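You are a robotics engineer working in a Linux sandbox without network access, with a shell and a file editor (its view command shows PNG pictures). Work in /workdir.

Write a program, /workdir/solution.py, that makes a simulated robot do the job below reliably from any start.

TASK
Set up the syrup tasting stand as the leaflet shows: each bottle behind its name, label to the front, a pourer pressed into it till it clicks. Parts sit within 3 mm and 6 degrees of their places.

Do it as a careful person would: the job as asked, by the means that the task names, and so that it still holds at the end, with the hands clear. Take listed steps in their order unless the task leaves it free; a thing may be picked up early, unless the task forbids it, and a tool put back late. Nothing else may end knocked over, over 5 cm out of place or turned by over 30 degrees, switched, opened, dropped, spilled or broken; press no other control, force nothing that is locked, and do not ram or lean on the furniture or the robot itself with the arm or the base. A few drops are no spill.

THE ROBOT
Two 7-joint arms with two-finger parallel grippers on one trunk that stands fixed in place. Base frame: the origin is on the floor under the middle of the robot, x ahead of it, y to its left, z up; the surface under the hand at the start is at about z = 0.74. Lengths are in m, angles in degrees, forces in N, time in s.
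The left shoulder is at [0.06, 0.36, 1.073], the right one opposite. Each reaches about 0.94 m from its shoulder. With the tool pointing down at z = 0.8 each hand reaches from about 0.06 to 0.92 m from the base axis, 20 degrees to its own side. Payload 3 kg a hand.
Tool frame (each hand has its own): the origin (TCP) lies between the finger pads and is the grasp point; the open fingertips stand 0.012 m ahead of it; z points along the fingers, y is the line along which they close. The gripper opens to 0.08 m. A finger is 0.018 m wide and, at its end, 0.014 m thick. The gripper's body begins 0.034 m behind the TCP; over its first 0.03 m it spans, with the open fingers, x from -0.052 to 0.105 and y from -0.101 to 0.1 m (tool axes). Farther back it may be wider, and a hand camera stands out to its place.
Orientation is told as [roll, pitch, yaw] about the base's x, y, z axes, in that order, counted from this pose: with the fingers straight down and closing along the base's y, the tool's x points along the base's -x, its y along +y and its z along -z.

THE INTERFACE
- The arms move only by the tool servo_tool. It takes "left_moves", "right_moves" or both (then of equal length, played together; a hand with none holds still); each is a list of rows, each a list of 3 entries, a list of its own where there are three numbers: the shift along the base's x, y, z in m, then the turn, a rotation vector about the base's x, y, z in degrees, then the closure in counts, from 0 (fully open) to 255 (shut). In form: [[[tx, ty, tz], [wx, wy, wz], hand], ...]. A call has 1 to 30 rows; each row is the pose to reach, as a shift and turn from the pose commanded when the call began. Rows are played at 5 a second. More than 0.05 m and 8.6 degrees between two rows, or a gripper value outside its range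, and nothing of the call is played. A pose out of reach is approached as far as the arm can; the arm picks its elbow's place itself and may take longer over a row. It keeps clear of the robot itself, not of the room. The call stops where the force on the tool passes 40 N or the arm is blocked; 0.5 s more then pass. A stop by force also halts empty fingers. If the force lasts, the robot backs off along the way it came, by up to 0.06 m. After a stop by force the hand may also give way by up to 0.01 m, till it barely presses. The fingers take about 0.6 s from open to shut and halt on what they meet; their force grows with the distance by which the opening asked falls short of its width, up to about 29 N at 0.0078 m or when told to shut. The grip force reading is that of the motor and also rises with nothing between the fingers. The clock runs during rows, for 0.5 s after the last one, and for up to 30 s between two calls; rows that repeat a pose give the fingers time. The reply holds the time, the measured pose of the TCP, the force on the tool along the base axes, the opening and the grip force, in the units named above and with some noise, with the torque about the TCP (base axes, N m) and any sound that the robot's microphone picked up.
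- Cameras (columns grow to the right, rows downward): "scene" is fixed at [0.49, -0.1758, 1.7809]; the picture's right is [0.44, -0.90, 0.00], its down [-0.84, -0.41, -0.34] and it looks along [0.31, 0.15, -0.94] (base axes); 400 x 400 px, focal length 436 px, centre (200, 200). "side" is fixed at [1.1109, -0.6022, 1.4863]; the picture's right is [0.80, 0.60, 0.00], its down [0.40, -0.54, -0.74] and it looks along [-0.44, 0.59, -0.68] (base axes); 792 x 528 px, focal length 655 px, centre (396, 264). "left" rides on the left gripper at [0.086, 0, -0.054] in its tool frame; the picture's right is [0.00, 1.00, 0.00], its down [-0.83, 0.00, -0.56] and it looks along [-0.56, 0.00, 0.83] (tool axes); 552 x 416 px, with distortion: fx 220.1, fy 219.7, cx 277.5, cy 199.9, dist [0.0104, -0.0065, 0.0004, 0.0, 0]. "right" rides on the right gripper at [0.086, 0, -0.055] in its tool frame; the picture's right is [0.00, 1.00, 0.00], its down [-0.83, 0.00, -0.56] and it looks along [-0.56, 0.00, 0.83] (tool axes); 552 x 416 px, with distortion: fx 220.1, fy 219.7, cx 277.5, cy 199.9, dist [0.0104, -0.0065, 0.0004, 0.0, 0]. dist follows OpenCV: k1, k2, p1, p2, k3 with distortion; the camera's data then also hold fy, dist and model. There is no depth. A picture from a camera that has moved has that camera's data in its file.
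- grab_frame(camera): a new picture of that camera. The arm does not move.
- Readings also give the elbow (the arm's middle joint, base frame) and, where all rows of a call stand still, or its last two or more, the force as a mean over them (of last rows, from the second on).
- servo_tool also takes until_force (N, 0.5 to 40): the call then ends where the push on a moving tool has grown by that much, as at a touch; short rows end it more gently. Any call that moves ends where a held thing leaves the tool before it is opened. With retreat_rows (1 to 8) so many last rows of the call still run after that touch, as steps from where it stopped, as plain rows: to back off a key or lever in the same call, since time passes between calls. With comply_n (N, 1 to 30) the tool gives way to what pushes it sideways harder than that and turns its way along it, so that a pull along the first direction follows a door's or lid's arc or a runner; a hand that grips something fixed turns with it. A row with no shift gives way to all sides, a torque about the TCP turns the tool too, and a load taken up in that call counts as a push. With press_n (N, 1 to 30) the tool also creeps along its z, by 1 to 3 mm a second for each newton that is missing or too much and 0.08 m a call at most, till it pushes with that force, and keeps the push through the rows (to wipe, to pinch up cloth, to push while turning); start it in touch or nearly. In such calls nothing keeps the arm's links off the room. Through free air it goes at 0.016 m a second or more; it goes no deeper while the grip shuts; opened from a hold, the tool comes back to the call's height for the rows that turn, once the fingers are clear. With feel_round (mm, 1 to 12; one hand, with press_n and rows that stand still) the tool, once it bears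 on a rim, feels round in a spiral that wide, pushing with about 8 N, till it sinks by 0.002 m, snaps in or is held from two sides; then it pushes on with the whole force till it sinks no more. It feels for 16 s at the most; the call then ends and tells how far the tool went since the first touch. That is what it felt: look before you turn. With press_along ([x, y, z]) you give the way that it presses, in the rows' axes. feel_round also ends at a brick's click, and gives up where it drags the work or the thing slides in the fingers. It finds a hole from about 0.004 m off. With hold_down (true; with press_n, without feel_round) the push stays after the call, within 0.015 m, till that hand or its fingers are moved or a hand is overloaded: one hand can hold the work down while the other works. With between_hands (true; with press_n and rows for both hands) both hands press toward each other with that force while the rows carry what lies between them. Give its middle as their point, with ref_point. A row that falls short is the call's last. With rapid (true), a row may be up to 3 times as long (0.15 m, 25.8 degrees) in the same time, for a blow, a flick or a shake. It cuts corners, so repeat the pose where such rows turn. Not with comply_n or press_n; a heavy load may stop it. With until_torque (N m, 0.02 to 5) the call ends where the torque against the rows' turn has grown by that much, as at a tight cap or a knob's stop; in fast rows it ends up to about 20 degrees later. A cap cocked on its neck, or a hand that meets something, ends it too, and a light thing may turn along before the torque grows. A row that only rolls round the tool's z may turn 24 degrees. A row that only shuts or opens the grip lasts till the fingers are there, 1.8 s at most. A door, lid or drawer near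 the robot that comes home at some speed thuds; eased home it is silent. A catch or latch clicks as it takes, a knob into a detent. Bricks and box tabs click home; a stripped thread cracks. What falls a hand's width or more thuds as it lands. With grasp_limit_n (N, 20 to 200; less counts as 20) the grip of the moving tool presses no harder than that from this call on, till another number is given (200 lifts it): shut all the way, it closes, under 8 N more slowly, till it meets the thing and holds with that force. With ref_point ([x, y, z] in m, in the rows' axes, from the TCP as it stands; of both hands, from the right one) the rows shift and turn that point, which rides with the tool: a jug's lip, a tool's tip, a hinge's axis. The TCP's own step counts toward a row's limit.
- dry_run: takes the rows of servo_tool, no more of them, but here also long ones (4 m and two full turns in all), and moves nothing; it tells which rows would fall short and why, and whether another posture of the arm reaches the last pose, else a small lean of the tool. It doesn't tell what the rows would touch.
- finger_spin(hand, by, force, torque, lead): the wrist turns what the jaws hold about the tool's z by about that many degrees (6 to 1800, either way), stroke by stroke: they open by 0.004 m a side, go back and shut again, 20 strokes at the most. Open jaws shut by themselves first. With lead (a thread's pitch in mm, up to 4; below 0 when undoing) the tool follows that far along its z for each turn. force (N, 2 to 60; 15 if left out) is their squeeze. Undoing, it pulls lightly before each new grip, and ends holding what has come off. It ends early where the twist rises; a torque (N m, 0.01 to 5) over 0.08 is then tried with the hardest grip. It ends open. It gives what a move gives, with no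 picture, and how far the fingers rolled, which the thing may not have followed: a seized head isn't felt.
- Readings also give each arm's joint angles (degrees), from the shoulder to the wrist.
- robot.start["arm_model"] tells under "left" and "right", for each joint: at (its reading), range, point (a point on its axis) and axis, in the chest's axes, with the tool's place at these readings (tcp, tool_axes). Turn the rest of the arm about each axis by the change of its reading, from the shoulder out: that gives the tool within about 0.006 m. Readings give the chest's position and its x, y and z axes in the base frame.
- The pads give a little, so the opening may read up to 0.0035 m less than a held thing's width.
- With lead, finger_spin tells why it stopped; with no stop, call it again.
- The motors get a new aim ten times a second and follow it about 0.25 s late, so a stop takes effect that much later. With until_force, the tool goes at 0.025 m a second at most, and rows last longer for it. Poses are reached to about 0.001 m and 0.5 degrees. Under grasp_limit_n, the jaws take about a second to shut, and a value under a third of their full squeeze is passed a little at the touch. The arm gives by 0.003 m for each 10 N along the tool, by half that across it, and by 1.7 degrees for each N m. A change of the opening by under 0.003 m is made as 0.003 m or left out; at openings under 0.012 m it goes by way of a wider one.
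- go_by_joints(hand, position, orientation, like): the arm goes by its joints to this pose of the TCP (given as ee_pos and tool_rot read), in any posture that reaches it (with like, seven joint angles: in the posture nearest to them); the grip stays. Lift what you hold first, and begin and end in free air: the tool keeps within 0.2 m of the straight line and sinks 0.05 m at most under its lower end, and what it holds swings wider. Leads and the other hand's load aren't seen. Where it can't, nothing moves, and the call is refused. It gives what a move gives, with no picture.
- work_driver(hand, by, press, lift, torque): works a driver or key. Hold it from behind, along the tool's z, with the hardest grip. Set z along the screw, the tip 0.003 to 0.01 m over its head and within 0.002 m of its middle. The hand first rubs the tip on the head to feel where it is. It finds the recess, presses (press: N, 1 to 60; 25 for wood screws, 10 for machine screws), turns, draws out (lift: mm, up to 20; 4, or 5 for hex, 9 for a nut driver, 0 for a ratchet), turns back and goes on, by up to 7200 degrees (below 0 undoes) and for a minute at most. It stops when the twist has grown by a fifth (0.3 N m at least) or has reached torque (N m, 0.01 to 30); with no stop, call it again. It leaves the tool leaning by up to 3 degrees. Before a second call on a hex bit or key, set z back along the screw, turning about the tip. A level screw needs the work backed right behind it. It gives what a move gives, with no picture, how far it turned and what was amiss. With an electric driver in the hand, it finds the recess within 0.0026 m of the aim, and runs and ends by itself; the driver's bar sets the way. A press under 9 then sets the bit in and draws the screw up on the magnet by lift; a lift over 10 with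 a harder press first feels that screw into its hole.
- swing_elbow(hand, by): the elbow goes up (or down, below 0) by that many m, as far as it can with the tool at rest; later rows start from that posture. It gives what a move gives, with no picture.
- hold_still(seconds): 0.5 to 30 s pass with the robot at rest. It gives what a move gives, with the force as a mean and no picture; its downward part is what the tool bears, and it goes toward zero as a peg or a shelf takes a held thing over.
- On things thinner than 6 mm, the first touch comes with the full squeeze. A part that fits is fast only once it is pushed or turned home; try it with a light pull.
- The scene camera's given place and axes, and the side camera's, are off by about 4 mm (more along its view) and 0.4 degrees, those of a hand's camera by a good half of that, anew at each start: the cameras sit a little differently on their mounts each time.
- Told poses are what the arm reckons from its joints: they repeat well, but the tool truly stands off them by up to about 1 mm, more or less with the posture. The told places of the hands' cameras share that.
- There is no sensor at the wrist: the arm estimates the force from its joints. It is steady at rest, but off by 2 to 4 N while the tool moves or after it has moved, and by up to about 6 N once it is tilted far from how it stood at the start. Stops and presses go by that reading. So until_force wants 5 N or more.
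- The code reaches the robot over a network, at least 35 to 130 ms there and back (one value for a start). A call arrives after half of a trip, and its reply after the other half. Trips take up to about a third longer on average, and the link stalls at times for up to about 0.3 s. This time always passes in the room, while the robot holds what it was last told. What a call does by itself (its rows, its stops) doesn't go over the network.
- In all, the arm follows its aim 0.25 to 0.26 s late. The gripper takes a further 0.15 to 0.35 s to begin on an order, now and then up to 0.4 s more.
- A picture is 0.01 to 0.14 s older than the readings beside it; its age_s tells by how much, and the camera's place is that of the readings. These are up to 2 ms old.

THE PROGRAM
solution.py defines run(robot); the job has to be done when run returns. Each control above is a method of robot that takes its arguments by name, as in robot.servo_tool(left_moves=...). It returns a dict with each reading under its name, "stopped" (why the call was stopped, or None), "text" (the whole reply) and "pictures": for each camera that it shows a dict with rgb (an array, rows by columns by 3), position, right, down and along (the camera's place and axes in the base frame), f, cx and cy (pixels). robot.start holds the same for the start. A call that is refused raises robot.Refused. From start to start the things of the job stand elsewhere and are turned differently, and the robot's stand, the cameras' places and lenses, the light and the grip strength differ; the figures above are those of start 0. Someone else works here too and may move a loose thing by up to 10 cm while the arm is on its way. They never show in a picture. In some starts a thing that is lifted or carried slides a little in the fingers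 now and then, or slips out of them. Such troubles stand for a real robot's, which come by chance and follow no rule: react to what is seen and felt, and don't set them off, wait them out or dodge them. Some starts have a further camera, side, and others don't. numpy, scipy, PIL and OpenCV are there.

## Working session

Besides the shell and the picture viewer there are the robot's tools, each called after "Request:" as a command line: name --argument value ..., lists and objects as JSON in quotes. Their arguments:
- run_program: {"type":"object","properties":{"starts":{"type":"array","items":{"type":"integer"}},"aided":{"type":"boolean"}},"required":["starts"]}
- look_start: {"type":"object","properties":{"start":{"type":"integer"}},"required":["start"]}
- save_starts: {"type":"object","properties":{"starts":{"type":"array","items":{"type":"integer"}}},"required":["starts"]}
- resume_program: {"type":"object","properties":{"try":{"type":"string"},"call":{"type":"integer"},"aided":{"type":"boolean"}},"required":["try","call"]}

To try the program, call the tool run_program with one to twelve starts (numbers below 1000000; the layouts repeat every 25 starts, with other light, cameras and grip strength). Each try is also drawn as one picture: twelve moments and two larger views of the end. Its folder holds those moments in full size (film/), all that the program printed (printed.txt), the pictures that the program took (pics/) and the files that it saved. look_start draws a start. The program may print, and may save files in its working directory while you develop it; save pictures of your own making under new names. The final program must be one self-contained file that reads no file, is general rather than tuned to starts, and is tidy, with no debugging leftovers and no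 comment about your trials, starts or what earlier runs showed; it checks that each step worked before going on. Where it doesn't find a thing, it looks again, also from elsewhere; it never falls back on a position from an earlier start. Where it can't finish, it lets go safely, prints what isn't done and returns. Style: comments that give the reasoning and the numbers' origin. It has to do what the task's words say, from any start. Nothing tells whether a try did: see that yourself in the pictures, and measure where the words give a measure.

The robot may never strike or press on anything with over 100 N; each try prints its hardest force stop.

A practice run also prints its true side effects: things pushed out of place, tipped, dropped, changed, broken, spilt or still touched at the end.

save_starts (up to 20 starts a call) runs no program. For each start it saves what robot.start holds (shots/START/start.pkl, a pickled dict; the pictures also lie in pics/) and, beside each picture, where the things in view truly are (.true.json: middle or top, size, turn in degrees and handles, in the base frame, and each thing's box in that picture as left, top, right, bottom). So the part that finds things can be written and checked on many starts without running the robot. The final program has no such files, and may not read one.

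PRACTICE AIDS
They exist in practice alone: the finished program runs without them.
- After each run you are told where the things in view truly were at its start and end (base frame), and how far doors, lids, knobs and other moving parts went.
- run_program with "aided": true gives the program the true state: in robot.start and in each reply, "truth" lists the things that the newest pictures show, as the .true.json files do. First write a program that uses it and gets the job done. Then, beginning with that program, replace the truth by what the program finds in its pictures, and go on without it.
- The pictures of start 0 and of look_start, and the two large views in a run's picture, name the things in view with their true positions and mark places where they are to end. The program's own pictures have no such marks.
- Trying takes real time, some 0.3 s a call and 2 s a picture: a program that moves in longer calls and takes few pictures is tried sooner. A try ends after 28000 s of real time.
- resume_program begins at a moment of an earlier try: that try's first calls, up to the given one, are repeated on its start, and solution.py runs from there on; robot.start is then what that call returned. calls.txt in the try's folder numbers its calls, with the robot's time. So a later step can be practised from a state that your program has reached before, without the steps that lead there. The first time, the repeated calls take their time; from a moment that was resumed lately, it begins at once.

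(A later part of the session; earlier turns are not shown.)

View /workdir/v/a.png

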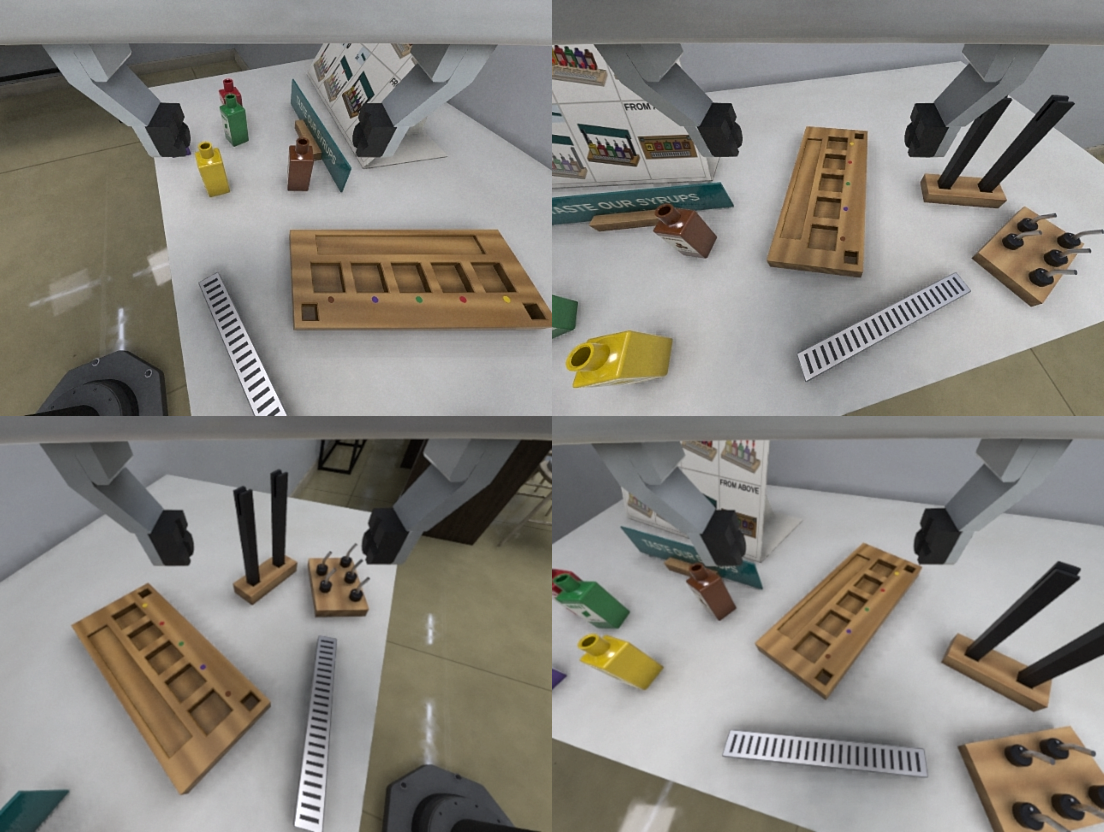

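```bash
cd /workdir && wc -l src/*.py && cat src/10_geometry.py src/20_shapes.py
```

```text
   337 src/10_geometry.py
   119 src/20_shapes.py
   215 src/30_vision.py
   300 src/40_scene.py
   208 src/50_hand.py
   608 src/60_plan.py
   446 src/70_job.py
  2233 total
import collections
import contextlib
import copy
import functools
import itertools

import cv2
import numpy as np
from numpy.linalg import inv as inverse
from scipy.linalg import block_diag
from scipy.ndimage import gaussian_filter1d
from scipy.sparse import coo_matrix
from scipy.sparse.csgraph import dijkstra
from scipy.spatial.transform import Rotation

# ---------------------------------------------------------------- geometry
# Lengths are in mm and angles in degrees throughout; a pose is a 4 x 4 matrix.

X, Y, Z = np.eye(3)
TABLE = 740.0


def frame(at=(0, 0, 0), turn=(0, 0, 0)):
    """The pose at a point, turned by a rotation vector."""
    pose = np.eye(4)
    pose[:3, :3] = cv2.Rodrigues(np.radians(np.array(turn, float)))[0]
    pose[:3, 3] = at
    return pose


def standing(x, y, z, yaw=0.0):
    return frame((x, y, z), (0, 0, yaw))


def flat(pose):
    """The nearest pose that stands on the table."""
    return standing(*pose[:2, 3], TABLE, yaw_of(pose))


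def apply(pose, points):
    return np.asarray(points, float) @ pose[:3, :3].T + pose[:3, 3]


def shifted(pose, by):
    return frame(by) @ pose


def rotation_vector(pose):
    return np.degrees(cv2.Rodrigues(np.ascontiguousarray(pose[:3, :3]))[0].ravel())


def yaw_of(pose):
    return np.degrees(np.arctan2(pose[1, 0] - pose[0, 1], pose[0, 0] + pose[1, 1]))


def lean_of(pose):
    return angle(pose[:3, 2], Z)


def wrap(degrees):
    return (degrees + 180) % 360 - 180


def norm(vectors):
    return np.linalg.norm(vectors, axis=-1)


def unit(vectors):
    return vectors / np.maximum(norm(vectors), 1e-9)[..., None]


def angle(first, second):
    """The angles between unit vectors."""
    return np.degrees(np.arccos(np.clip((first * second).sum(-1), -1, 1)))


def square_to(axes, vectors):
    """The directions nearest to the vectors that are square to the (unit) axes."""
    return unit(vectors - axes * (axes * vectors).sum(-1, keepdims=True))


def first(candidates):
    """The first that is not None, if any."""
    return next(filter(None, candidates), None)


def ramp(values, zero, one):
    """0 at `zero`, 1 at `one` and beyond, linear between."""
    return np.clip((values - zero) / (one - zero), 0, 1)


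class Boxes:
    """A set of boxes: their poses (... x 4 x 4) and half sizes (... x 3)."""

    def __init__(self, poses=(), halves=()):
        self.poses = np.reshape(poses, (-1, 4, 4))
        self.halves = np.reshape(halves, (-1, 3))

    def __add__(self, other):
        return Boxes(np.concatenate([self.poses, other.poses]), np.concatenate([self.halves, other.halves]))

    def at(self, pose):
        """The boxes carried to a pose, or to each of several."""
        poses = np.reshape(pose, (-1, 1, 4, 4))
        return Boxes(poses @ self.poses, np.tile(self.halves, (len(poses), 1)))

    def grown(self, margin):
        return Boxes(self.poses, self.halves + margin)

    def corners(self):
        local = np.array(list(itertools.product((-1, 1), repeat=3))) * self.halves[:, None]
        return local @ self.poses[:, :3, :3].transpose(0, 2, 1) + self.poses[:, None, :3, 3]

    def contain(self, points):
        local = np.einsum('pbi,bij->pbj', points[:, None] - self.poses[:, :3, 3], self.poses[:, :3, :3])
        return (np.abs(local) <= self.halves).all(2).any(1)

    def limits(self):
        """The least and the greatest x, y and z."""
        corners = self.corners().reshape(-1, 3)
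        return np.array([corners.min(0), corners.max(0)])

    def cut(self, eye, points):
        """Which lines of sight from the eye to the points pass through which box (points x boxes)."""
        axes, middles = self.poses[:, :3, :3], self.poses[:, :3, 3]
        start = np.einsum('bi,bij->bj', eye - middles, axes)
        way = np.einsum('pi,bij->pbj', points - eye, axes) + 1e-9
        near, far = (-self.halves - start) / way, (self.halves - start) / way
        enter, leave = np.minimum(near, far).max(2), np.maximum(near, far).min(2)
        return (enter < leave) & (enter < 1) & (leave > 0)

    def room(self, spots):
        """How far spots (... x 2) on the table are from the boxes, seen from above, in a map of 2 mm cells."""
        free = np.ones((1000, 1000), np.uint8)
        for corners in self.corners()[..., :2] / 2 + (0, 500):
            cv2.fillConvexPoly(free, cv2.convexHull(np.rint(corners).astype(np.int32)), 0)
        cells = np.rint(spots / 2 + (0, 500)).astype(int).clip(0, 999)
        return 2 * np.minimum(cv2.distanceTransform(free, cv2.DIST_L2, 5), 500)[cells[..., 1], cells[..., 0]]

    def gap(self, other, horizon=30.0):
        """The least distance to another set, up to the horizon; never overrated (separating axes)."""
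        apart = other.poses[None, :, :3, 3] - self.poses[:, None, :3, 3]
        span = [np.einsum('bij,bj->bi', np.abs(s.poses[:, :3, :3]), s.halves) for s in (self, other)]
        i, j = np.nonzero((np.abs(apart) < span[0][:, None] + span[1][None] + horizon).all(2))
        if not len(i):
            return horizon
        a, b = self.poses[i, :3, :3].transpose(0, 2, 1), other.poses[j, :3, :3].transpose(0, 2, 1)
        crossed = np.cross(a[:, :, None], b[:, None]).reshape(-1, 9, 3) + 1e-6 * a[:, :1]
        axes = np.concatenate([a, b, unit(crossed)], 1)
        extent = sum((np.abs(axes @ own.transpose(0, 2, 1)) * halves[:, None]).sum(2)
                     for own, halves in ((a, self.halves[i]), (b, other.halves[j])))
        return min(horizon, (np.abs((axes * apart[i, j][:, None]).sum(2)) - extent).max(1).min())


def block(x, y, z, pose=np.eye(4)):
    """One box, given by its limits along each axis."""
    limits = np.array([x, y, z], float)
    return Boxes(pose @ frame(limits.mean(1)), np.ptp(limits, axis=1) / 2)


def together(box_sets):
    box_sets = [Boxes(), *box_sets]
    return Boxes(np.concatenate([s.poses for s in box_sets]), np.concatenate([s.halves for s in box_sets]))


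# Kinds of edges: the outline of the shape's own colour, a mark drawn on a face, the outline of bare steel.
OUTLINE, MARK, STEEL = range(3)


class Shape:
    """A rigid shape: boxes for collisions and hiding, edges to fit, and colour probes to search with."""

    def __init__(self, colour, spacing=2.5):
        self.colour, self.spacing = colour, spacing
        self.boxes = Boxes()
        self.probes = []
        self.rolls = False
        self.variants = []  # changes of pose that show in its edges but not in its colours
        self.telltale = None
        # One row for each sample: point, tangent, the normals of the two faces, rounding, box, kind.
        self.edges = np.zeros((0, 15))

    def _samples(self, points, tangents, first, second, rounding=0.0, kind=OUTLINE):
        rows = np.zeros((len(points), 15))
        for column, vectors in zip((0, 3, 6, 9), (points, tangents, first, second)):
            rows[:, column:column + 3] = vectors
        rows[:, 12:] = rounding, len(self.boxes.halves) - 1, kind
        self.edges = np.vstack([self.edges, rows])

    def _line(self, start, end, *faces, **traits):
        count = max(1, int(norm(end - start) / self.spacing))
        shares = (np.arange(count)[:, None] + 1) / (count + 1)
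        self._samples(start + shares * (end - start), unit(end - start), *faces, **traits)

    def _circle(self, z, radius):
        angles = np.linspace(0, 2 * np.pi, int(2 * np.pi * radius / self.spacing), endpoint=False)
        out = np.outer(np.cos(angles), X) + np.outer(np.sin(angles), Y)
        return z * Z + radius * out, np.cross(Z, out), out

    def box(self, x, y, z, rounding=0.0):
        added = block(x, y, z)
        self.boxes += added
        middle, half = added.poses[0, :3, 3], added.halves[0] - rounding
        for axis, a, b in itertools.product(range(3), (-1, 1), (-1, 1)):
            along, first, second = np.roll(np.eye(3), -axis, 0) * [[1], [a], [b]]
            at = middle + (first + second) * half
            self._line(at - along * half, at + along * half, first, second, rounding=rounding)
        return self

    def cylinder(self, radius, z):
        self.boxes += block((-radius, radius), (-radius, radius), z)
        self._line(z[0] * Z, z[1] * Z, 0, 0, rounding=radius)
        for height, face in zip(z, (-Z, Z)):
            points, tangents, out = self._circle(height, radius)
            self._samples(points, tangents, face, out)
        return self

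    def tube(self, radius, length, pose):
        """A steel tube along the z axis of a pose."""
        self.boxes += block((-radius, radius), (-radius, radius), (0, length), pose)
        self._line(*apply(pose, [0 * Z, length * Z]), 0, 0, rounding=radius, kind=STEEL)
        return self

    def solid(self, boxes):
        """Volume whose edges are not worth fitting."""
        self.boxes += boxes
        return self

    def mark(self, start, end, face, darker):
        """An edge drawn on a face, with the direction of its darker side."""
        self._line(np.array(start, float), np.array(end, float), face, darker, kind=MARK)
        return self

    def recess(self, x, y, z, length, width):
        """A darker rectangle in the top of the last box."""
        for along, out in ((X * length, Y * width), (Y * width, X * length)):
            for side in (-1, 1):
                at = np.array([x, y, z]) + side * out / 2
                self.mark(at - along / 2, at + along / 2, Z, -side * unit(out))
        return self

    def bore(self, z, radius):
        """A darker circle in the top of the last cylinder."""
        points, tangents, out = self._circle(z, radius)
        self._samples(points, tangents, Z, -out, kind=MARK)
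        return self

    def probe(self, xs, ys, zs, weight=1.0, colour=None):
        """Points that should show the colour, or should not if the weight is negative."""
        points = np.array(list(itertools.product(xs, ys, zs)), float)
        self.probes.append((colour or self.colour, points, weight))
        return self

    def cloud(self):
        """Probes for a search in any attitude: just inside the edges, and well outside them."""
        if not self.colour:
            return self.probes
        rows = self.edges[self.edges[:, 14] == OUTLINE]
        rows = rows[::len(rows) // 70 + 1]
        points, first, second, rounding = rows[:, :3], rows[:, 6:9], rows[:, 9:12], rows[:, 12:13]
        outside = np.vstack([points + (rounding + 9) * face for face in (first, second)])
        return [(self.colour, points - 2 * (first + second), 1.0),
                (self.colour, outside[~self.boxes.grown(6).contain(outside)], -0.3)]

    def apart(self, pose, other):
        """How far the shape's corners lie apart in two poses."""
        return norm(self.boxes.at(pose).corners() - self.boxes.at(other).corners()).max()

    def lying(self, pose):
        """The stable pose on z = 0, with its middle over the origin, that is nearest to an attitude."""
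        sizes = np.ptp(self.boxes.limits(), axis=0)
        up = max((sign * axis for axis in np.eye(3)[sizes < 1.5 * sizes.min()] for sign in (1, -1)),
                 key=lambda axis: axis @ pose[2, :3])
        up = square_to(Z, pose[2, :3] + 1e-6 * X) if self.rolls else up
        turn = unit(np.cross(up + 1e-6 * Y, Z)) * angle(up, Z)
        low, high = self.boxes.at(frame(turn=turn)).limits()
        return frame((*-(low + high)[:2] / 2, -low[2]), turn)

    def contour(self, eye):
        """The edge samples that show from the eye: points, tangents, inward directions, boxes, kinds."""
        points, tangents, first, second = (self.edges[:, k:k + 3] for k in (0, 3, 6, 9))
        rounding, (boxes, kinds) = self.edges[:, 12:13], self.edges[:, 13:].T.astype(int)
        rays = unit(points - eye)
        across = unit(np.cross(tangents, rays))
        # A mark seen at a grazing angle is too narrow to tell its two sides apart.
        pick = (kinds == MARK) & ((first * rays).sum(1) < -0.3)
        found = [(points[pick], tangents[pick], second[pick], boxes[pick], kinds[pick])]
        for out in (across, -across):
            pick = (kinds != MARK) & ((out * first).sum(1) >= 0) & ((out * second).sum(1) >= 0)
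            found.append(((points + rounding * out)[pick], tangents[pick], -out[pick], boxes[pick], kinds[pick]))
        return [np.concatenate(column) for column in zip(*found)]


class Telltale:
    """What tells the `twins` apart, poses that have the same outline: patches that are paler than the first one.

    The patches face -y once turned by one of the `yaws`. If the second is a `gap`, it is only as pale as what
    lies behind it, which the further patches show."""

    def __init__(self, twins, patches, yaws=(0,), gap=False):
        self.twins, self.gap = twins, gap
        self.sides = [standing(0, 0, 0, yaw) for yaw in yaws]
        self.points = np.array([point for patch in patches for point in itertools.product(*patch)], float)
        self.count = len(patches)


class Part:
    """A thing and where it is believed to be: on the table, or in a holder (another part or a hand)."""

    def __init__(self, name, shape, local=None, holder=None):
        self.name, self.shape, self.local, self.holder = name, shape, local, holder
        self.nominal, self.lost, self.seat = local, local is None, None

    @property
    def known(self):
        return not self.lost and (self.holder is None or self.holder.known)

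    @property
    def stands(self):
        """Whether it is upright on the bare table."""
        return self.known and not self.holder and lean_of(self.local) < 1 and abs(self.local[2, 3] - TABLE) < 0.5

    @property
    def pose(self):
        return self.holder.pose @ self.local if self.holder else self.local

    @property
    def boxes(self):
        return self.shape.boxes.at(self.pose)

    def put(self, pose, holder=None, seat=None):
        self.local = self.nominal = inverse(holder.pose) @ pose if holder else pose
        self.holder, self.seat, self.lost = holder, seat, False

    def within(self, other):
        return self is other or (self.holder is not None and self.holder.within(other))


# ---------------------------------------------------------------- the parts of the kit
# Each has its origin in the middle of its foot, with z up and its front toward -y. The sizes were
# measured in pictures, and checked with the fingers' opening and by touch.

FLAVOURS = ('lemon', 'rose', 'mint', 'grape', 'caramel')
POCKETS = (-112, -56, 0, 56, 112)
SOCKETS = (-140, 140)
SQUARE = (0, 90, 180, 270)


def base_shape():
    shape = Shape('wood', 4).box((-160, 160), (-68, 68), (1.5, 26))
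    for x in POCKETS:
        shape.recess(x, 6, 26, 42, 42)
    for x in SOCKETS:
        shape.recess(x, 50, 26, 19.3, 19.3)
    shape.recess(0, -43.3, 26, 242.8, 33.5)
    shape.variants = [standing(0, 0, 0, 180)]
    shape.probe(range(-150, 151, 25), (-62, 60), [24]).probe((-152, 152), (-40, -10, 20), [24])
    shape.probe(range(-150, 151, 50), (-82, 82), [24], -1).probe((-174, 174), (-45, 0, 45), [24], -1)
    return shape


def grid_shape():
    shape = Shape(None).box((-120, 120), (-15, 15), (0, 16), rounding=1.5)
    for x in range(-110, 111, 10):
        shape.recess(x, 0, 16, 4, 20)
    shape.variants = [frame(x * X) for x in (-10, 10)]
    shape.probe(range(-110, 111, 10), (-5, 5), [16], 1, 'striped')
    shape.probe(range(-110, 111, 20), (-28, 28), [16], -0.5, 'striped')
    return shape.probe((-135, 135), (-5, 5), [16], -0.3, 'striped')


def upside_down(height):
    return frame(height * Z, 180 * Y)


def bottle_shape(flavour):
    shape = Shape(flavour).box((-18.9, 18.9), (-18.9, 18.9), (0, 76), rounding=2.5)
    shape.cylinder(9.8, (80, 98)).bore(98, 7)
    # The label is pale paper round a coloured emblem.
    shape.telltale = Telltale([standing(0, 0, 0, yaw) for yaw in SQUARE], [
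        ((x - 1, x, x + 1), [-19.2], (z - 2, z, z + 2)) for x, z in ((0, 41), *itertools.product((-12, 12), (32, 48)))])
    shape.probe((-14, 0, 14), (-14, 0, 14), [72]).probe([0], [0], (10, 40, 90))
    return shape.probe((-30, 30), (-14, 14), [72], -0.5).probe((-14, 14), (-30, 30), [72], -0.5)


def pourer_shape():
    shape = Shape('dark', 1.5).cylinder(6.6, (2.4, 14)).cylinder(10.8, (15.3, 27.8))
    shape.tube(2.9, 16, frame(28 * Z)).tube(2.9, 19, frame(44 * Z, 28 * X)).solid(block((-3, 3), (-3, 3), (0, 2)))
    shape.rolls, shape.variants = True, [standing(0, 0, 0, yaw) for yaw in range(20, 360, 20)]
    return shape.probe((-5, 5), (-5, 5), [22], 0.4)


def post_shape():
    shape = Shape('dark').box((-9, 9), (-9, 9), (0, 175))
    # The slot for the sign runs along x; it is 4.6 wide and 28 deep.
    shape.telltale = Telltale([end @ standing(0, 0, 0, yaw) for end in (np.eye(4), upside_down(175)) for yaw in (0, 90)],
                              [((x - w, x + w), [0], (164, 167, 170)) for x, w in ((0, 6), (0, 0.5), (-14, 1), (14, 1))],
                              (90, 270), gap=True)
    return shape.probe((-4, 4), (-4, 4), (40, 90, 140)).probe((-22, 22), [0], (40, 90, 140), -0.5)


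def sign_shape():
    shape = Shape('teal', 4).box((-158, 158), (-2, 2), (0, 60))
    # On both faces the white heading stands from 27 to 43, and the band under it is bare.
    shape.telltale = Telltale([np.eye(4), upside_down(60)],
                              [(range(-90, 91, 3), [-2], zs) for zs in ((20, 23), (37, 40))], (0, 180))
    shape.probe(range(-150, 151, 20), [0], (20, 52), 2)
    return shape.probe((-170, 170), [0], (20, 52), -0.5)


def wooden_block(length, width, height):
    x, y = length / 2, width / 2
    shape = Shape('wood').box((-x, x), (-y, y), (0, height))
    shape.probe(np.linspace(6 - x, x - 6, 7), (6 - y, y - 6), [height - 2])
    shape.probe(np.linspace(6 - x, x - 6, 4), (-y - 12, y + 12), [height - 2], -0.7)
    return shape.probe((-x - 12, x + 12), (6 - y, y - 6), [height - 2], -0.7)


def leaflet_shape():
    """An A3 sheet leaning back on a stand. It is only an obstacle, told by its drawings of sign and base."""
    slope = frame(turn=(-31, 0, 0))
    shape = Shape(None).solid(block((-215, 215), (-5, 10), (0, 310), slope) + block((-215, 215), (0, 160), (0, 5)))
    for colour, spots in (('teal', ((-70, 97), (-45, 94), (-20, 91), (30, 106), (55, 103), (85, 100))),
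                          ('wood', ((-180, 199), (-150, 195), (-120, 191), (115, 84), (150, 84), (190, 84)))):
        shape.probes.append((colour, apply(slope, [(x, 0, z) for x, z in spots]), 1.0))
    return shape


def pads_shape():
    """The edges of the open fingers' black pads, in the tool frame."""
    shape = Shape(None, 0.25).solid(block((0, 0), (0, 0), (0, 0)))
    for side in (-1, 1):
        shape.mark((9, side * 49.3, -4), (9, side * 49.3, 8), X, -side * Y)
        shape.mark((9, side * 41, 9.2), (9, side * 48, 9.2), X, -Z)
        shape.mark((-9, side * 40.5, -5.5), (-9, side * 45, -5.5), X, Z)
    return shape


@functools.cache
def finger_boxes(opening):
    """Both fingers in the tool frame; they slant outward toward the gripper's body."""
    finger = together(block(*limits) for limits in (
        ((-9, 9), (0, 14), (-10, 12)), ((-10, 10), (4, 21), (-22, -10)), ((-11, 11), (8, 28), (-34, -22))))
    return finger.at([standing(0, opening / 2, 0), standing(0, -opening / 2, 0, 180)])


# The rest of the hand: body, a housing on one side, the camera on the other, the wrist and its knob.
HAND = together(block(*limits) for limits in (
    ((-21, 21), (-101, 101), (-112, -34)), ((-52, -20), (-16, 16), (-80, -40)), ((20, 112), (-14, 14), (-83, -47)),
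    ((-45, 45), (-45, 45), (-260, -110)), ((-20, 20), (-95, 95), (-150, -110))))
# About the wrist's middle, with x toward the elbow. The forearm bulges inward.
WRIST = block((-135, 50), (-58, 58), (-50, 80))
FOREARMS = {'left': block((-50, 260), (-58, 130), (-52, 52)), 'right': block((-50, 260), (-130, 58), (-52, 52))}
BODY_EDGE = block((-19, 19), (-101, 101), (-42, -35))  # as much of the body as its own camera sees
TABLE_TOP = block((400, 1400), (-700, 700), (TABLE - 50, TABLE))
```

```bash
cd /workdir && cat src/30_vision.py src/40_scene.py
```

```text
# ---------------------------------------------------------------- pictures

# Hue limits and least saturation of each colour, once the picture is balanced on the white table.
HUES = {'rose': (-17, 7, 0.28), 'caramel': (9, 26.5, 0.26), 'wood': (26.5, 40, 0.32), 'lemon': (41, 58, 0.38),
        'mint': (116, 150, 0.24), 'teal': (155, 196, 0.15), 'grape': (244, 274, 0.24)}


def has_colour(rgb, colour):
    """How surely balanced pixels (rows x columns x 3) are of that colour, from 0 to 1."""
    hue, saturation, value = cv2.split(cv2.cvtColor(np.maximum(rgb, 0), cv2.COLOR_RGB2HSV))
    if colour == 'dark':
        return ramp(value, 0.42, 0.30) * ramp(saturation, 0.5, 0.3)
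    if colour == 'white':
        return ramp(value, 0.42, 0.55) * ramp(saturation, 0.2, 0.12)
    low, high, least = HUES[colour]
    off = np.abs(wrap(hue - (low + high) / 2)) - (high - low) / 2
    return ramp(off, 1.5, -1.5) * ramp(saturation, least - 0.06, least + 0.06) * ramp(value, 0.05, 0.12)


class Camera:
    """A camera's traits: the correction to its told pose, how well that is known, and how it shows white."""

    def __init__(self, shift, turn):
        self.correction, self.white = np.eye(4), None
        self.information = np.diag(np.repeat([shift, turn], 3) ** -2.0)


class View:
    """One picture, with the camera's pose and what of the robot was in the way."""

    def __init__(self, picture, camera):
        self.camera = camera
        self.told = frame(1000 * np.asarray(picture['position']))
        left, _, right = np.linalg.svd(np.array([picture[axis] for axis in ('right', 'down', 'along')]).T)
        self.told[:3, :3] = left @ right
        self.focal = np.array([picture['f'], picture.get('fy', picture['f'])])
        self.centre = np.array([picture['cx'], picture['cy']]) - 0.5  # from the picture's corner to its first pixel
        self.lens = picture.get('dist', np.zeros(5))
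        self.rgb = picture['rgb'].astype(np.float32)
        self.free, self.masks = None, {}
        self.hide(Boxes())
        # The cast stays the same for a camera, and its first picture is mostly of the table.
        if camera.white is None:
            camera.white = self._white()
        self.rgb /= camera.white

    def hide(self, boxes):
        """Note what of the robot is in the way; `free` marks the pixels that it and the border leave."""
        self.blind = boxes
        self.free = np.pad(np.ones(np.subtract(self.rgb.shape[:2], 6), np.float32), 3)
        for corners in boxes.corners():
            cv2.fillConvexPoly(self.free, cv2.convexHull(np.rint(self.pixels(corners)).astype(np.int32)), 0)

    def unhidden(self):
        view = copy.copy(self)
        view.hide(Boxes())
        return view

    @property
    def pose(self):
        return self.told @ self.camera.correction

    @property
    def eye(self):
        return self.pose[:3, 3]

    def _white(self):
        """The table's colour: the brighter half of what shows where the table is."""
        points = np.array(list(itertools.product(range(570, 950, 10), range(-550, 550, 10), [TABLE])), float)
        colours = self.sample(self.rgb, self.pixels(points[self.sees(points)]))
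        brightness = colours.min(1)
        return np.median(colours[brightness >= np.percentile(brightness, 60)], 0)

    def pixels(self, points):
        local = apply(inverse(self.pose), points)
        x, y = np.moveaxis(np.clip(local[..., :2] / np.maximum(local[..., 2:], 1e-3), -3, 3), -1, 0)
        k1, k2, p1, p2, k3 = self.lens
        r2 = np.minimum(x * x + y * y, 4)
        radial = 1 + r2 * (k1 + r2 * (k2 + r2 * k3))
        return self.centre + self.focal * np.stack([x * radial + 2 * p1 * x * y + p2 * (r2 + 2 * x * x),
                                                    y * radial + 2 * p2 * x * y + p1 * (r2 + 2 * y * y)], -1)

    def sees(self, points, obstacles=Boxes()):
        pixels = self.pixels(points)
        inside = ((pixels > 3) & (pixels < np.subtract(self.rgb.shape[1::-1], 4))).all(1)
        return inside & ~(obstacles + self.blind).cut(self.eye, points).any(1)

    @staticmethod
    def sample(image, pixels):
        """The image's values at a list or a table of pixel positions."""
        if not len(pixels):
            return np.zeros(pixels.shape[:-1] + image.shape[2:])
        table = pixels.astype(np.float32).reshape(len(pixels), -1, 2)
        return cv2.remap(image, table, None, cv2.INTER_LINEAR, borderMode=cv2.BORDER_REPLICATE).reshape(
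            pixels.shape[:-1] + image.shape[2:])

    def mask(self, colour):
        """Where the picture has a colour, or the grid's grey stripes."""
        if colour not in self.masks:
            smooth = cv2.GaussianBlur(self.rgb, (0, 0), 0.8)
            if colour == 'striped':
                value = smooth.max(2)
                dips = cv2.morphologyEx(value, cv2.MORPH_BLACKHAT, np.ones((9, 9), np.uint8))
                dips *= ramp(np.ptp(smooth, axis=2), 0.16, 0.08)
                self.masks[colour] = ramp(cv2.GaussianBlur(dips, (0, 0), 2.5), 0.03, 0.1)
            else:
                self.masks[colour] = has_colour(smooth, colour)
        return self.masks[colour]

    def edges(self, part, others, reach):
        """Look for the part's edges within `reach` steps of where they are expected.

        A step is a pixel, or from close by the 0.8 mm to which the shapes are true. Returns the expected
        points, the steps that each moves across its edge for 1 mm along x, y and z, how many steps
        further in the edge was found, and how clear it is (0 to 1)."""
        pose, eye = part.pose, self.eye
        points, tangents, inward, boxes, kinds = part.shape.contour(apply(inverse(pose), eye))
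        points, tangents, inward = apply(pose, points), tangents @ pose[:3, :3].T, inward @ pose[:3, :3].T
        # An edge with more of the same part behind it is no outline.
        ends = np.where(kinds[:, None] == MARK, points, 2 * (points - inward) - eye)
        hidden = part.boxes.grown(-0.2).cut(eye, ends) & (boxes[:, None] != np.arange(len(part.boxes.halves)))
        keep = self.sees(points, others) & ~hidden.any(1)
        if not keep.any():
            return np.zeros((0, 3)), np.zeros((0, 3)), np.zeros(0), np.zeros(0)
        points, tangents, inward, kinds = points[keep], tangents[keep], inward[keep], kinds[keep, None]
        at = self.pixels(points)
        motion = np.stack([self.pixels(points + axis) - at for axis in (X, Y, Z)], 2)
        along = unit(np.einsum('pij,pj->pi', motion, tangents))
        across = along[:, ::-1] * (1, -1)
        across *= np.sign(np.einsum('pi,pij,pj->p', across, motion, inward))[:, None]
        size = np.maximum(0.8 * self.focal[0] / norm(points - eye), 1)[:, None]
        # Profiles across the edge in half steps, each the mean of three neighbouring lines.
        steps = np.arange(-2 * reach - 6, 2 * reach + 7) / 2
        lines = at[:, None] + steps[:, None] * (size * across)[:, None]
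        profiles = sum(self.sample(self.rgb, lines + k * along[:, None]) for k in (-1, 0, 1)) / 3
        slopes = 2 * gaussian_filter1d(profiles, 1.5, axis=1, order=1)
        strength = np.where(kinds == MARK, np.maximum(-slopes.mean(2), 0), norm(slopes) / np.sqrt(3))
        clear = ramp(strength, 0.008, 0.04)
        if part.shape.colour:
            # At the outline the part's colour has to begin; other edges count for little.
            own = has_colour(gaussian_filter1d(profiles, 1.5, axis=1), part.shape.colour)
            begins = np.maximum(np.roll(own, -5, 1), np.roll(own, -3, 1)) - np.roll(own, 6, 1)
            clear *= np.where(kinds == OUTLINE, 0.15 + 0.85 * np.clip(begins, 0, 1), 1)
        peaks = (strength > np.roll(strength, 1, 1)) & (strength >= np.roll(strength, -1, 1))
        clear *= peaks & (np.abs(steps) <= reach)
        rows = np.arange(len(at))
        best = np.clip((clear * strength ** 0.5 * np.exp(-(steps / reach) ** 2)).argmax(1), 1, len(steps) - 2)
        before, peak, after = (strength[rows, best + k] for k in (-1, 0, 1))
        offsets = steps[best] + np.clip(0.25 * (after - before) / (2 * peak - before - after + 1e-9), -0.5, 0.5)
        return points, np.einsum('pi,pij->pj', across / size, motion), offsets, clear[rows, best]


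# How far a pose may be off before a fit: along and about x, y and z. For a part in a holder these are
# its own axes, for others the robot's.
TUMBLED = (6, 6, 6, 8, 8, 8)
ON_TABLE = (15, 15, 1e-3, 1e-4, 1e-4, 15)
NUDGED = (3, 3, 1e-3, 1e-4, 1e-4, 3)
STAYED = (1.5, 1.5, 1e-3, 1e-4, 1e-4, 1)
SEATED = (2, 2, 2, 1.5, 1.5, 3)
PLAY = (0.6, 0.6, 0.1, 0.05, 0.05, 0.2)  # in a hole
FIRM = (1.0, 0.15, 0.4, 0.02, 0.3, 0.1)  # between the pads
SLID = (0.7, 0.2, 6, 0.02, 4, 0.3)
OFFERED = (2.5, 1.5, 4, 6, 4, 2)  # between the other hand's pads


def pivot(part):
    return part.pose if part.holder else frame(part.pose[:3, 3])


def fit(views, parts, loose, cameras=(), reaches=(6, 4, 3, 2, 2), noise=1.0):
    """Move the loose parts (part: its doubt) and the cameras till the models' edges meet the pictures'.

    What a loose part holds moves with it and counts for it. Returns, for each part involved, how many
    edge samples should show and the share of them that do."""
    parts = [part for part in parts if part.known]
    others = {part: [other for other in parts if other is not part]
              for part in parts if any(part.within(root) for root in loose)}
    movers = list(loose) + list(cameras)
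    prior = block_diag(*(np.diag(np.power(doubt, -2.0)) for doubt in loose.values()),
                       *(camera.information for camera in cameras))
    moved = np.zeros(len(prior))
    for reach in reaches:
        rows, found = [], []
        for part, view in itertools.product(others, views):
            hiding = together(other.boxes.grown(1.0) for other in others[part])
            points, gain, offsets, clear = view.edges(part, hiding, reach)
            row = np.zeros((len(points), len(movers), 6))
            for k, mover in enumerate(movers):
                if mover is view.camera or part.within(mover):
                    pose, sign = (view.pose, -1) if mover is view.camera else (pivot(mover), 1)
                    row[:, k, :3] = sign * gain @ pose[:3, :3]
                    row[:, k, 3:] = sign * np.radians(np.cross(points - pose[:3, 3], gain) @ pose[:3, :3])
            rows.append(row.reshape(len(points), len(prior)))
            found.append((part, offsets, clear))
        rows, offsets, clear = np.vstack(rows), *(np.concatenate([f[k] for f in found]) for k in (1, 2))
        step = np.zeros(len(prior))
        for scale in np.geomspace(reach, max(0.5, reach / 4), 5):
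            weighted = rows.T * (clear / (noise * (1 + ((offsets - rows @ step) / scale) ** 2)) ** 2)
            information = weighted @ rows + prior
            step = np.linalg.solve(information, weighted @ offsets - prior @ moved)
        moved += step
        for mover, change in zip(movers, step.reshape(-1, 6)):
            if mover in loose:
                about = inverse(mover.pose) @ pivot(mover)
                mover.local = mover.local @ about @ frame(change[:3], change[3:]) @ inverse(about)
            else:
                mover.correction = mover.correction @ frame(change[:3], change[3:])
    for k, camera in enumerate(cameras, len(loose)):
        camera.information = inverse(inverse(information)[6 * k:6 * k + 6, 6 * k:6 * k + 6])
    met = (np.abs(offsets - rows @ step) < 1.0) & (clear > 0.3)
    owner = np.concatenate([[list(others).index(part)] * len(values) for part, values, _ in found])
    return {part: (int((owner == k).sum()), met[owner == k].sum() / max(1, (owner == k).sum()))
            for k, part in enumerate(others)}



class Floorplan:
    """Level slices through the room: at each cell, the share of the pictures that show a colour there."""

    CELL, PAD = 3.0, 80
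    XS, YS = np.arange(450, 1150, CELL), np.arange(-680, 680, CELL)

    def __init__(self, views):
        self.views, self.slices = views, {}

    def slice(self, colour, z):
        z = 2 * round(z / 2)
        if (colour, z) not in self.slices:
            points = np.stack(np.meshgrid(self.XS, self.YS, [z], indexing='ij'), -1)[:, :, 0]
            votes, voters = 0, 0
            for view in self.views:
                pixels = view.pixels(points)
                free = view.sample(view.free, pixels)
                votes, voters = votes + free * view.sample(view.mask(colour), pixels), voters + free
            # One picture alone cannot tell how far away a colour is.
            self.slices[colour, z] = np.pad(votes / np.maximum(voters, 2.5), self.PAD)
        return self.slices[colour, z]

    def search(self, probes, yaws):
        """Slide and turn the probes over the table: the best agreement (1 at most) and its pose."""
        best = (-np.inf, None)
        for yaw in yaws:
            score = np.zeros((len(self.XS), len(self.YS)), np.float32)
            for colour, points, weight in probes:
                for x, y, z in apply(standing(0, 0, TABLE, yaw), points):
                    i, j = self.PAD + round(x / self.CELL), self.PAD + round(y / self.CELL)
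                    score += weight * self.slice(colour, z)[i:i + len(self.XS), j:j + len(self.YS)]
            i, j = np.unravel_index(score.argmax(), score.shape)
            if score[i, j] > best[0]:
                best = (score[i, j], standing(self.XS[i], self.YS[j], TABLE, yaw))
        return best[0] / sum(len(points) * weight for _, points, weight in probes if weight > 0), best[1]

    def tumble(self, shape, others, alike):
        """A few poses, in any attitude, in which a shape fills a blob of its colour that nothing known explains.

        `others` are the boxes of all that is known, `alike` of those things that have the same colour."""
        probes, random = shape.cloud(), np.random.default_rng(len(self.views))
        colour, cell = probes[0][0], np.array([self.CELL, self.CELL, 4])
        origin = np.array([self.XS[0], self.YS[0], TABLE - 2]) - self.PAD * cell * (1, 1, 0)
        votes = np.stack([self.slice(colour, origin[2] + k * cell[2]) for k in range(52)], -1)
        cells = np.argwhere(votes[..., 1:-1] > 0.2) + (0, 0, 1)
        cells = cells[np.argsort(-votes[tuple(cells.T)])[:60000]]
        votes[:] = 0
        for some in np.array_split(cells, len(cells) // 5000 + 1):
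            some = some[~others.grown(2).contain(origin + some * cell)]
            points, shown = origin + some * cell, np.zeros((2, len(some)))
            for view in self.views:
                # A picture cannot tell if the cell is hidden, or has something of the same colour behind it.
                tells = view.sees(points, others) & ~alike.cut(view.eye, 4 * points - 3 * view.eye).any(1)
                shown += tells * view.sample(view.mask(colour), view.pixels(points)), tells
            votes[tuple(some.T)] = shown[0] / np.maximum(shown[1], 2.5)
        chances = votes[tuple(cells.T)].astype(float) ** 6
        if not chances.any():
            return []
        points = np.vstack([points for _, points, _ in probes])
        weights = np.concatenate([[weight] * len(points) for _, points, weight in probes])
        middle = points[weights > 0].mean(0)

        def agreement(turns, places):
            at = (points - middle) @ turns.as_matrix().transpose(0, 2, 1) + places[:, None]
            index = np.rint((at - origin) / cell).astype(int).clip(0, np.subtract(votes.shape, 1))
            return votes[tuple(index.T)].T @ weights

        # Of many random poses the better ones climb on in ever smaller random steps.
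        places = origin + cell * random.choice(cells, 6000, p=chances / chances.sum())
        turns = Rotation.random(len(places), random)
        scores, size = agreement(turns, places), norm(points - middle).max()
        for count, step in zip(np.geomspace(1500, 60, 80).astype(int), np.geomspace(12, 1.5, 80)):
            keep = np.argsort(-scores)[:count]
            scores, places, turns = scores[keep], places[keep], turns[keep]
            tried = (Rotation.from_rotvec(random.normal(0, step / size, (count, 3))) * turns,
                     places + random.normal(0, step / 2, (count, 3)))
            gain = agreement(*tried) - scores
            turns[gain > 0], places[gain > 0] = (values[gain > 0] for values in tried)
            scores += np.maximum(gain, 0)
        poses = []
        for k in np.argsort(-scores):
            pose = frame(places[k], turns[int(k)].as_rotvec(degrees=True)) @ frame(-middle)
            if all(norm(apply(pose, points)[:, None] - apply(other, points)).min(1).mean() > 5 for other in poses):
                poses.append(pose)
        return poses[:5]

    def front_edge(self):
        """The x at which the white table begins."""
        white = self.slice('white', TABLE)[self.PAD:-self.PAD, self.PAD:-self.PAD][:, np.abs(self.YS) < 400]
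        return self.XS[np.argmax(np.median(white, 1) > 0.5)]


class Scene:
    """What is believed about the things on the table."""

    def __init__(self):
        self.base, self.grid = Part('base', base_shape()), Part('drip grid', grid_shape())
        self.bottles = [Part(f'{flavour} bottle', bottle_shape(flavour)) for flavour in FLAVOURS]
        self.pourer_block = Part('pourer block', wooden_block(140, 90, 20))
        self.pourers = [Part('pourer', pourer_shape(), standing(x, y, 8), self.pourer_block)
                        for x, y in ((-45, -25), (0, -25), (45, -25), (-22.5, 25), (22.5, 25))]
        self.post_block = Part('post block', wooden_block(130, 50, 24))
        self.posts = [Part('post', post_shape(), standing(x, 0, 6), self.post_block) for x in (-35, 35)]
        self.rest = Part('sign rest', wooden_block(120, 44, 20))
        self.sign = Part('sign', sign_shape(), standing(0, 0, 5), self.rest)
        self.leaflet = Part('leaflet', leaflet_shape())
        self.kit = [self.grid, *self.bottles, *self.pourers, *self.posts, self.sign]
        self.parts = [self.base, self.pourer_block, self.post_block, self.rest, self.leaflet, *self.kit]
        self.unread = set()  # the parts of which it is not yet known which way round they are
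        self.alarms = []  # things that seemed gone: the part, its pose and the eye
        self.front_edge = None

    def members(self, root):
        return [part for part in self.parts if part.within(root) and (part is root or not part.lost)]

    def obstacles(self, *without, exactly=None):
        return together(part.boxes for part in self.parts
                        if part.known and part is not exactly and not any(part.within(other) for other in without))

    def hazards(self):
        """The room in which lost things may stand: nobody moves one by more than 100."""
        zones = []
        for root in self.parts:
            if root.lost and root.local is not None:
                low, high = together(part.boxes for part in self.members(root)).limits()
                zones.append(block(*zip(low - 100, high + (100, 100, 0))))
        return together(zones)

    def beyond_edge(self):
        """What is off the table, which is 1300 wide and stands up to 50 to either side."""
        limits = ((0, self.front_edge), (-900, 900)), ((0, 1400), (-900, -590)), ((0, 1400), (590, 900))
        return together(block(x, y, (TABLE, TABLE + 1)) for x, y in limits)

    def loose(self):
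        """The parts that stand safely on the bare table, and may be set aside."""
        return [part for part in (self.grid, *self.bottles) if part.stands]

    def astray(self):
        """The parts that have fallen, and lie or stand where they should not."""
        return [part for part in self.kit if part.known and not part.holder and part not in self.loose()]

    def support(self, root, report):
        """How many edge samples of a thing and its load should show, and the share that do."""
        counts, shares = np.array([report.get(part, (0, 0)) for part in self.members(root)]).T
        return counts.sum(), counts @ shares / max(1, counts.sum())

    def guesses(self, root, plan):
        """Poses that a thing may have by its colours and by where it last was, each with its doubt."""
        last, guesses = root.local, []
        if root in (self.grid, *self.bottles) or root not in self.kit:
            probes = [(colour, apply(self._relative(part, root), points), weight)
                      for part in self.members(root) for colour, points, weight in part.shape.probes]
            yaws = (range(0, 90, 10) if root in self.bottles else
                    range(-180, 180, 3) if root in (self.base, self.pourer_block) else range(-180, 0, 2))
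            agreement, pose = plan.search(probes, yaws)
            guesses += [(pose, ON_TABLE)] * int(agreement > 0.2 or root is not self.leaflet)
        if last is not None:
            guesses.append((flat(last), ON_TABLE))
        if last is not None and root in self.kit:
            alike = together(part.boxes.grown(2) for part in self.kit
                             if part.known and part is not root and part.shape.colour == root.shape.colour)
            poses = plan.tumble(root.shape, self.obstacles(root), alike + self.beyond_edge())
            guesses += [(pose, TUMBLED) for pose in (last, *poses)]
        return guesses

    def find(self, root, plan):
        """Search the whole table for a thing with what it holds. True if its edges bear the find out."""
        last, guesses = root.local, self.guesses(root, plan)
        if root is self.leaflet:
            for pose, _ in guesses[:1]:
                root.put(pose)
            return root.known

        def attempt(guess, doubt):
            root.put(guess)
            count, share = self.support(root, fit(plan.views, self.parts, {root: doubt}))
            # With more freedom any fit gets a little better.
            return count * share ** 2 * (1 if doubt is TUMBLED else 1.15), count, share, root.local, doubt

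        best = max((attempt(*guess) for guess in guesses), key=lambda entry: entry[0])
        _, count, share, pose, _ = max(
            [best, *(attempt(best[3] @ variant, best[4]) for variant in root.shape.variants)],
            key=lambda entry: entry[0])
        if share < 0.35 or count < 80:
            root.local, root.lost = last, True
            return False
        root.put(flat(pose) if lean_of(pose) < 4 and abs(pose[2, 3] - TABLE) < 4 else pose)
        if root.shape.telltale:
            twins = [root.pose @ twin for twin in root.shape.telltale.twins]
            # A post that has not fallen over has had no chance to turn round.
            stayed = [pose for pose in twins
                      if root in self.posts and lean_of(last) < 20 and norm(rotation_vector(pose @ inverse(last))) < 40]
            root.put(max(stayed or twins, key=lambda pose: pose[2, 2]))
            self.unread |= set() if stayed else {root}
        return True

    @staticmethod
    def _relative(part, root):
        return np.eye(4) if part is root else Scene._relative(part.holder, root) @ part.local

    def colour_share(self, root, view):
        """The share of a thing's probes in sight that show its colour."""
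        seen = [1.0]
        for part in self.members(root):
            for colour, points, weight in part.shape.probes:
                points = apply(part.pose, points)
                points = points[view.sees(points, self.obstacles(part).grown(2)) & (weight > 0)]
                seen += list(view.sample(view.mask(colour), view.pixels(points)))
        return np.mean(seen)

    def watch(self, view, focus=None):
        """Refit the thing at hand in a new picture, and mark as lost whatever is no longer where it was.

        The other things keep their poses: a glimpse at the picture's edge knows less than the survey did."""
        before = {part: part.local for part in self.parts if part.known and not part.holder and part.shape.edges.size}
        report = fit([view], self.parts, dict.fromkeys(before, NUDGED)) if before else {}
        for root, pose in before.items():
            root.local = pose
        for root, pose in before.items():
            count, share, moved = *self.support(root, report), False
            if focus and focus.within(root):
                count, share, moved = self.pinpoint(root, view)
            # Glare and shade can spoil the edges, so the colour has to be gone too unless they are many.
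            gone = count >= 40 and share < 0.3 and (self.colour_share(root, view) < 0.45
                                                     or count >= 150 and share < 0.15)
            # If it has seemed gone from here before and was found in the same place, this view misleads.
            misleads = any(part is root and norm(eye - view.eye) < 40 and root.shape.apart(pose, was) < 6
                           for part, was, eye in self.alarms)
            if (moved or gone) and not misleads:
                self.alarms.append((root, pose, view.eye))
                root.lost = True

    def pinpoint(self, root, view):
        """Refit a thing on the table, and what it holds within its play: the support, and whether it has moved."""
        start, held = root.local, [part for part in self.members(root) if part.holder]

        def attempt(guess, doubt, loose):
            root.local = guess
            for part in held:
                part.local = part.nominal
            count, share = self.support(root, fit([view], self.parts, {root: doubt} | dict.fromkeys(loose, PLAY)))
            return count * share, root.local, count, share

        # A fit can stick on parallel edges a few millimetres off, so others start from around it.
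        stayed = attempt(start, STAYED, ())
        ways = apply(standing(0, 0, 0, yaw_of(start)), 8 * np.array([0 * X, X, -X, Y, -Y]))
        met, pose, *_ = max((attempt(shifted(start, way), ON_TABLE, ()) for way in ways), key=lambda entry: entry[0])
        better = met > 1.2 * stayed[0] + 5
        moved = better and root.shape.apart(pose, start) > 6
        return *attempt(pose if better and not moved else start, STAYED, held)[2:], moved

    def refit_load(self, hand, view, firmly, loosely):
        """Find a carried part in the fingers, with one doubt if they have held it fast and another if not."""
        hand.carry(hand.load, hand.load.pose)
        jaws, before = hand.jaws, hand.jaws.local

        def attempt(drop, doubt, reaches):
            jaws.local = before @ frame(drop * Z)
            count, share = fit([view], self.parts, {jaws: doubt}, reaches=reaches, noise=1.5)[hand.load]
            return count * share, jaws.local, hand.load.pose

        # The part may have slid down or swung between the pads; a fit that says so has to be clearly better.
        firm = attempt(0, firmly, (4, 3, 2, 2))
        slid = max((attempt(drop, loosely, (8, 5, 3, 2, 2)) for drop in range(0, 29, 7)), key=lambda entry: entry[0])
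        jaws.local = (slid if slid[0] > 1.08 * firm[0] + 3 and hand.load.shape.apart(slid[2], firm[2]) > 2 else firm)[1]

    def faults(self, views):
        """The seated parts that the pictures plainly do not show in their seats. Clicked pourers are fast."""
        seated = [part for part in self.kit if part.seat]
        report = fit(views, self.parts, {self.base: NUDGED} | dict.fromkeys(seated, SEATED))
        faults = [part for part in seated if part not in self.pourers and (
            report[part][0] >= 40 and report[part][1] < 0.25 or part.shape.apart(part.local, part.nominal) > 8)]
        for part in seated:
            part.local = part.nominal
        return faults + [part for part in seated if part.shape.telltale and part not in faults
                         and self.votes(part, views)[0] < -0.9]

    def votes(self, part, views):
        """For each of a part's twin poses, the pictures' votes for (+) or against (-) it."""
        telltale, others = part.shape.telltale, self.obstacles(part).grown(2)
        votes = np.zeros(len(telltale.twins))
        posts = together(post.boxes.grown(2) for post in self.posts if post.known and post is not part)
        for (k, twin), side, view in itertools.product(enumerate(telltale.twins), telltale.sides, views):
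            face = part.pose @ twin @ side
            points = apply(face, telltale.points)
            sight = view.eye - points.mean(0)
            across, back, _ = unit(sight) @ face[:3, :3]
            # A face seen from far, or at a grazing angle, is too blurred to have a full vote.
            weight = ramp(-back, 0.2, 0.4) * ramp(norm(sight), 800, 450)
            if weight and view.sees(points, others).all():
                plain, *pale = view.sample(view.rgb, view.pixels(points)).min(1).reshape(telltale.count, -1).mean(1)
                if telltale.gap:
                    weight = (ramp(-back, 0.45, 0.55) * ramp(abs(across), 0.12, 0.07) * ramp(norm(sight), 400, 300)
                              * ramp(min(pale[1:]) - plain, 0.12, 0.2))
                    weight *= not posts.cut(view.eye, view.eye - 3 * sight[None]).any()
                # The pale patches are paler by 0.2 of white or more; mirror images on bare glaze by under 0.1.
                votes[k] += weight * np.clip((min(pale) - plain - 0.08) / 0.07, -1, 1)
        return votes
```

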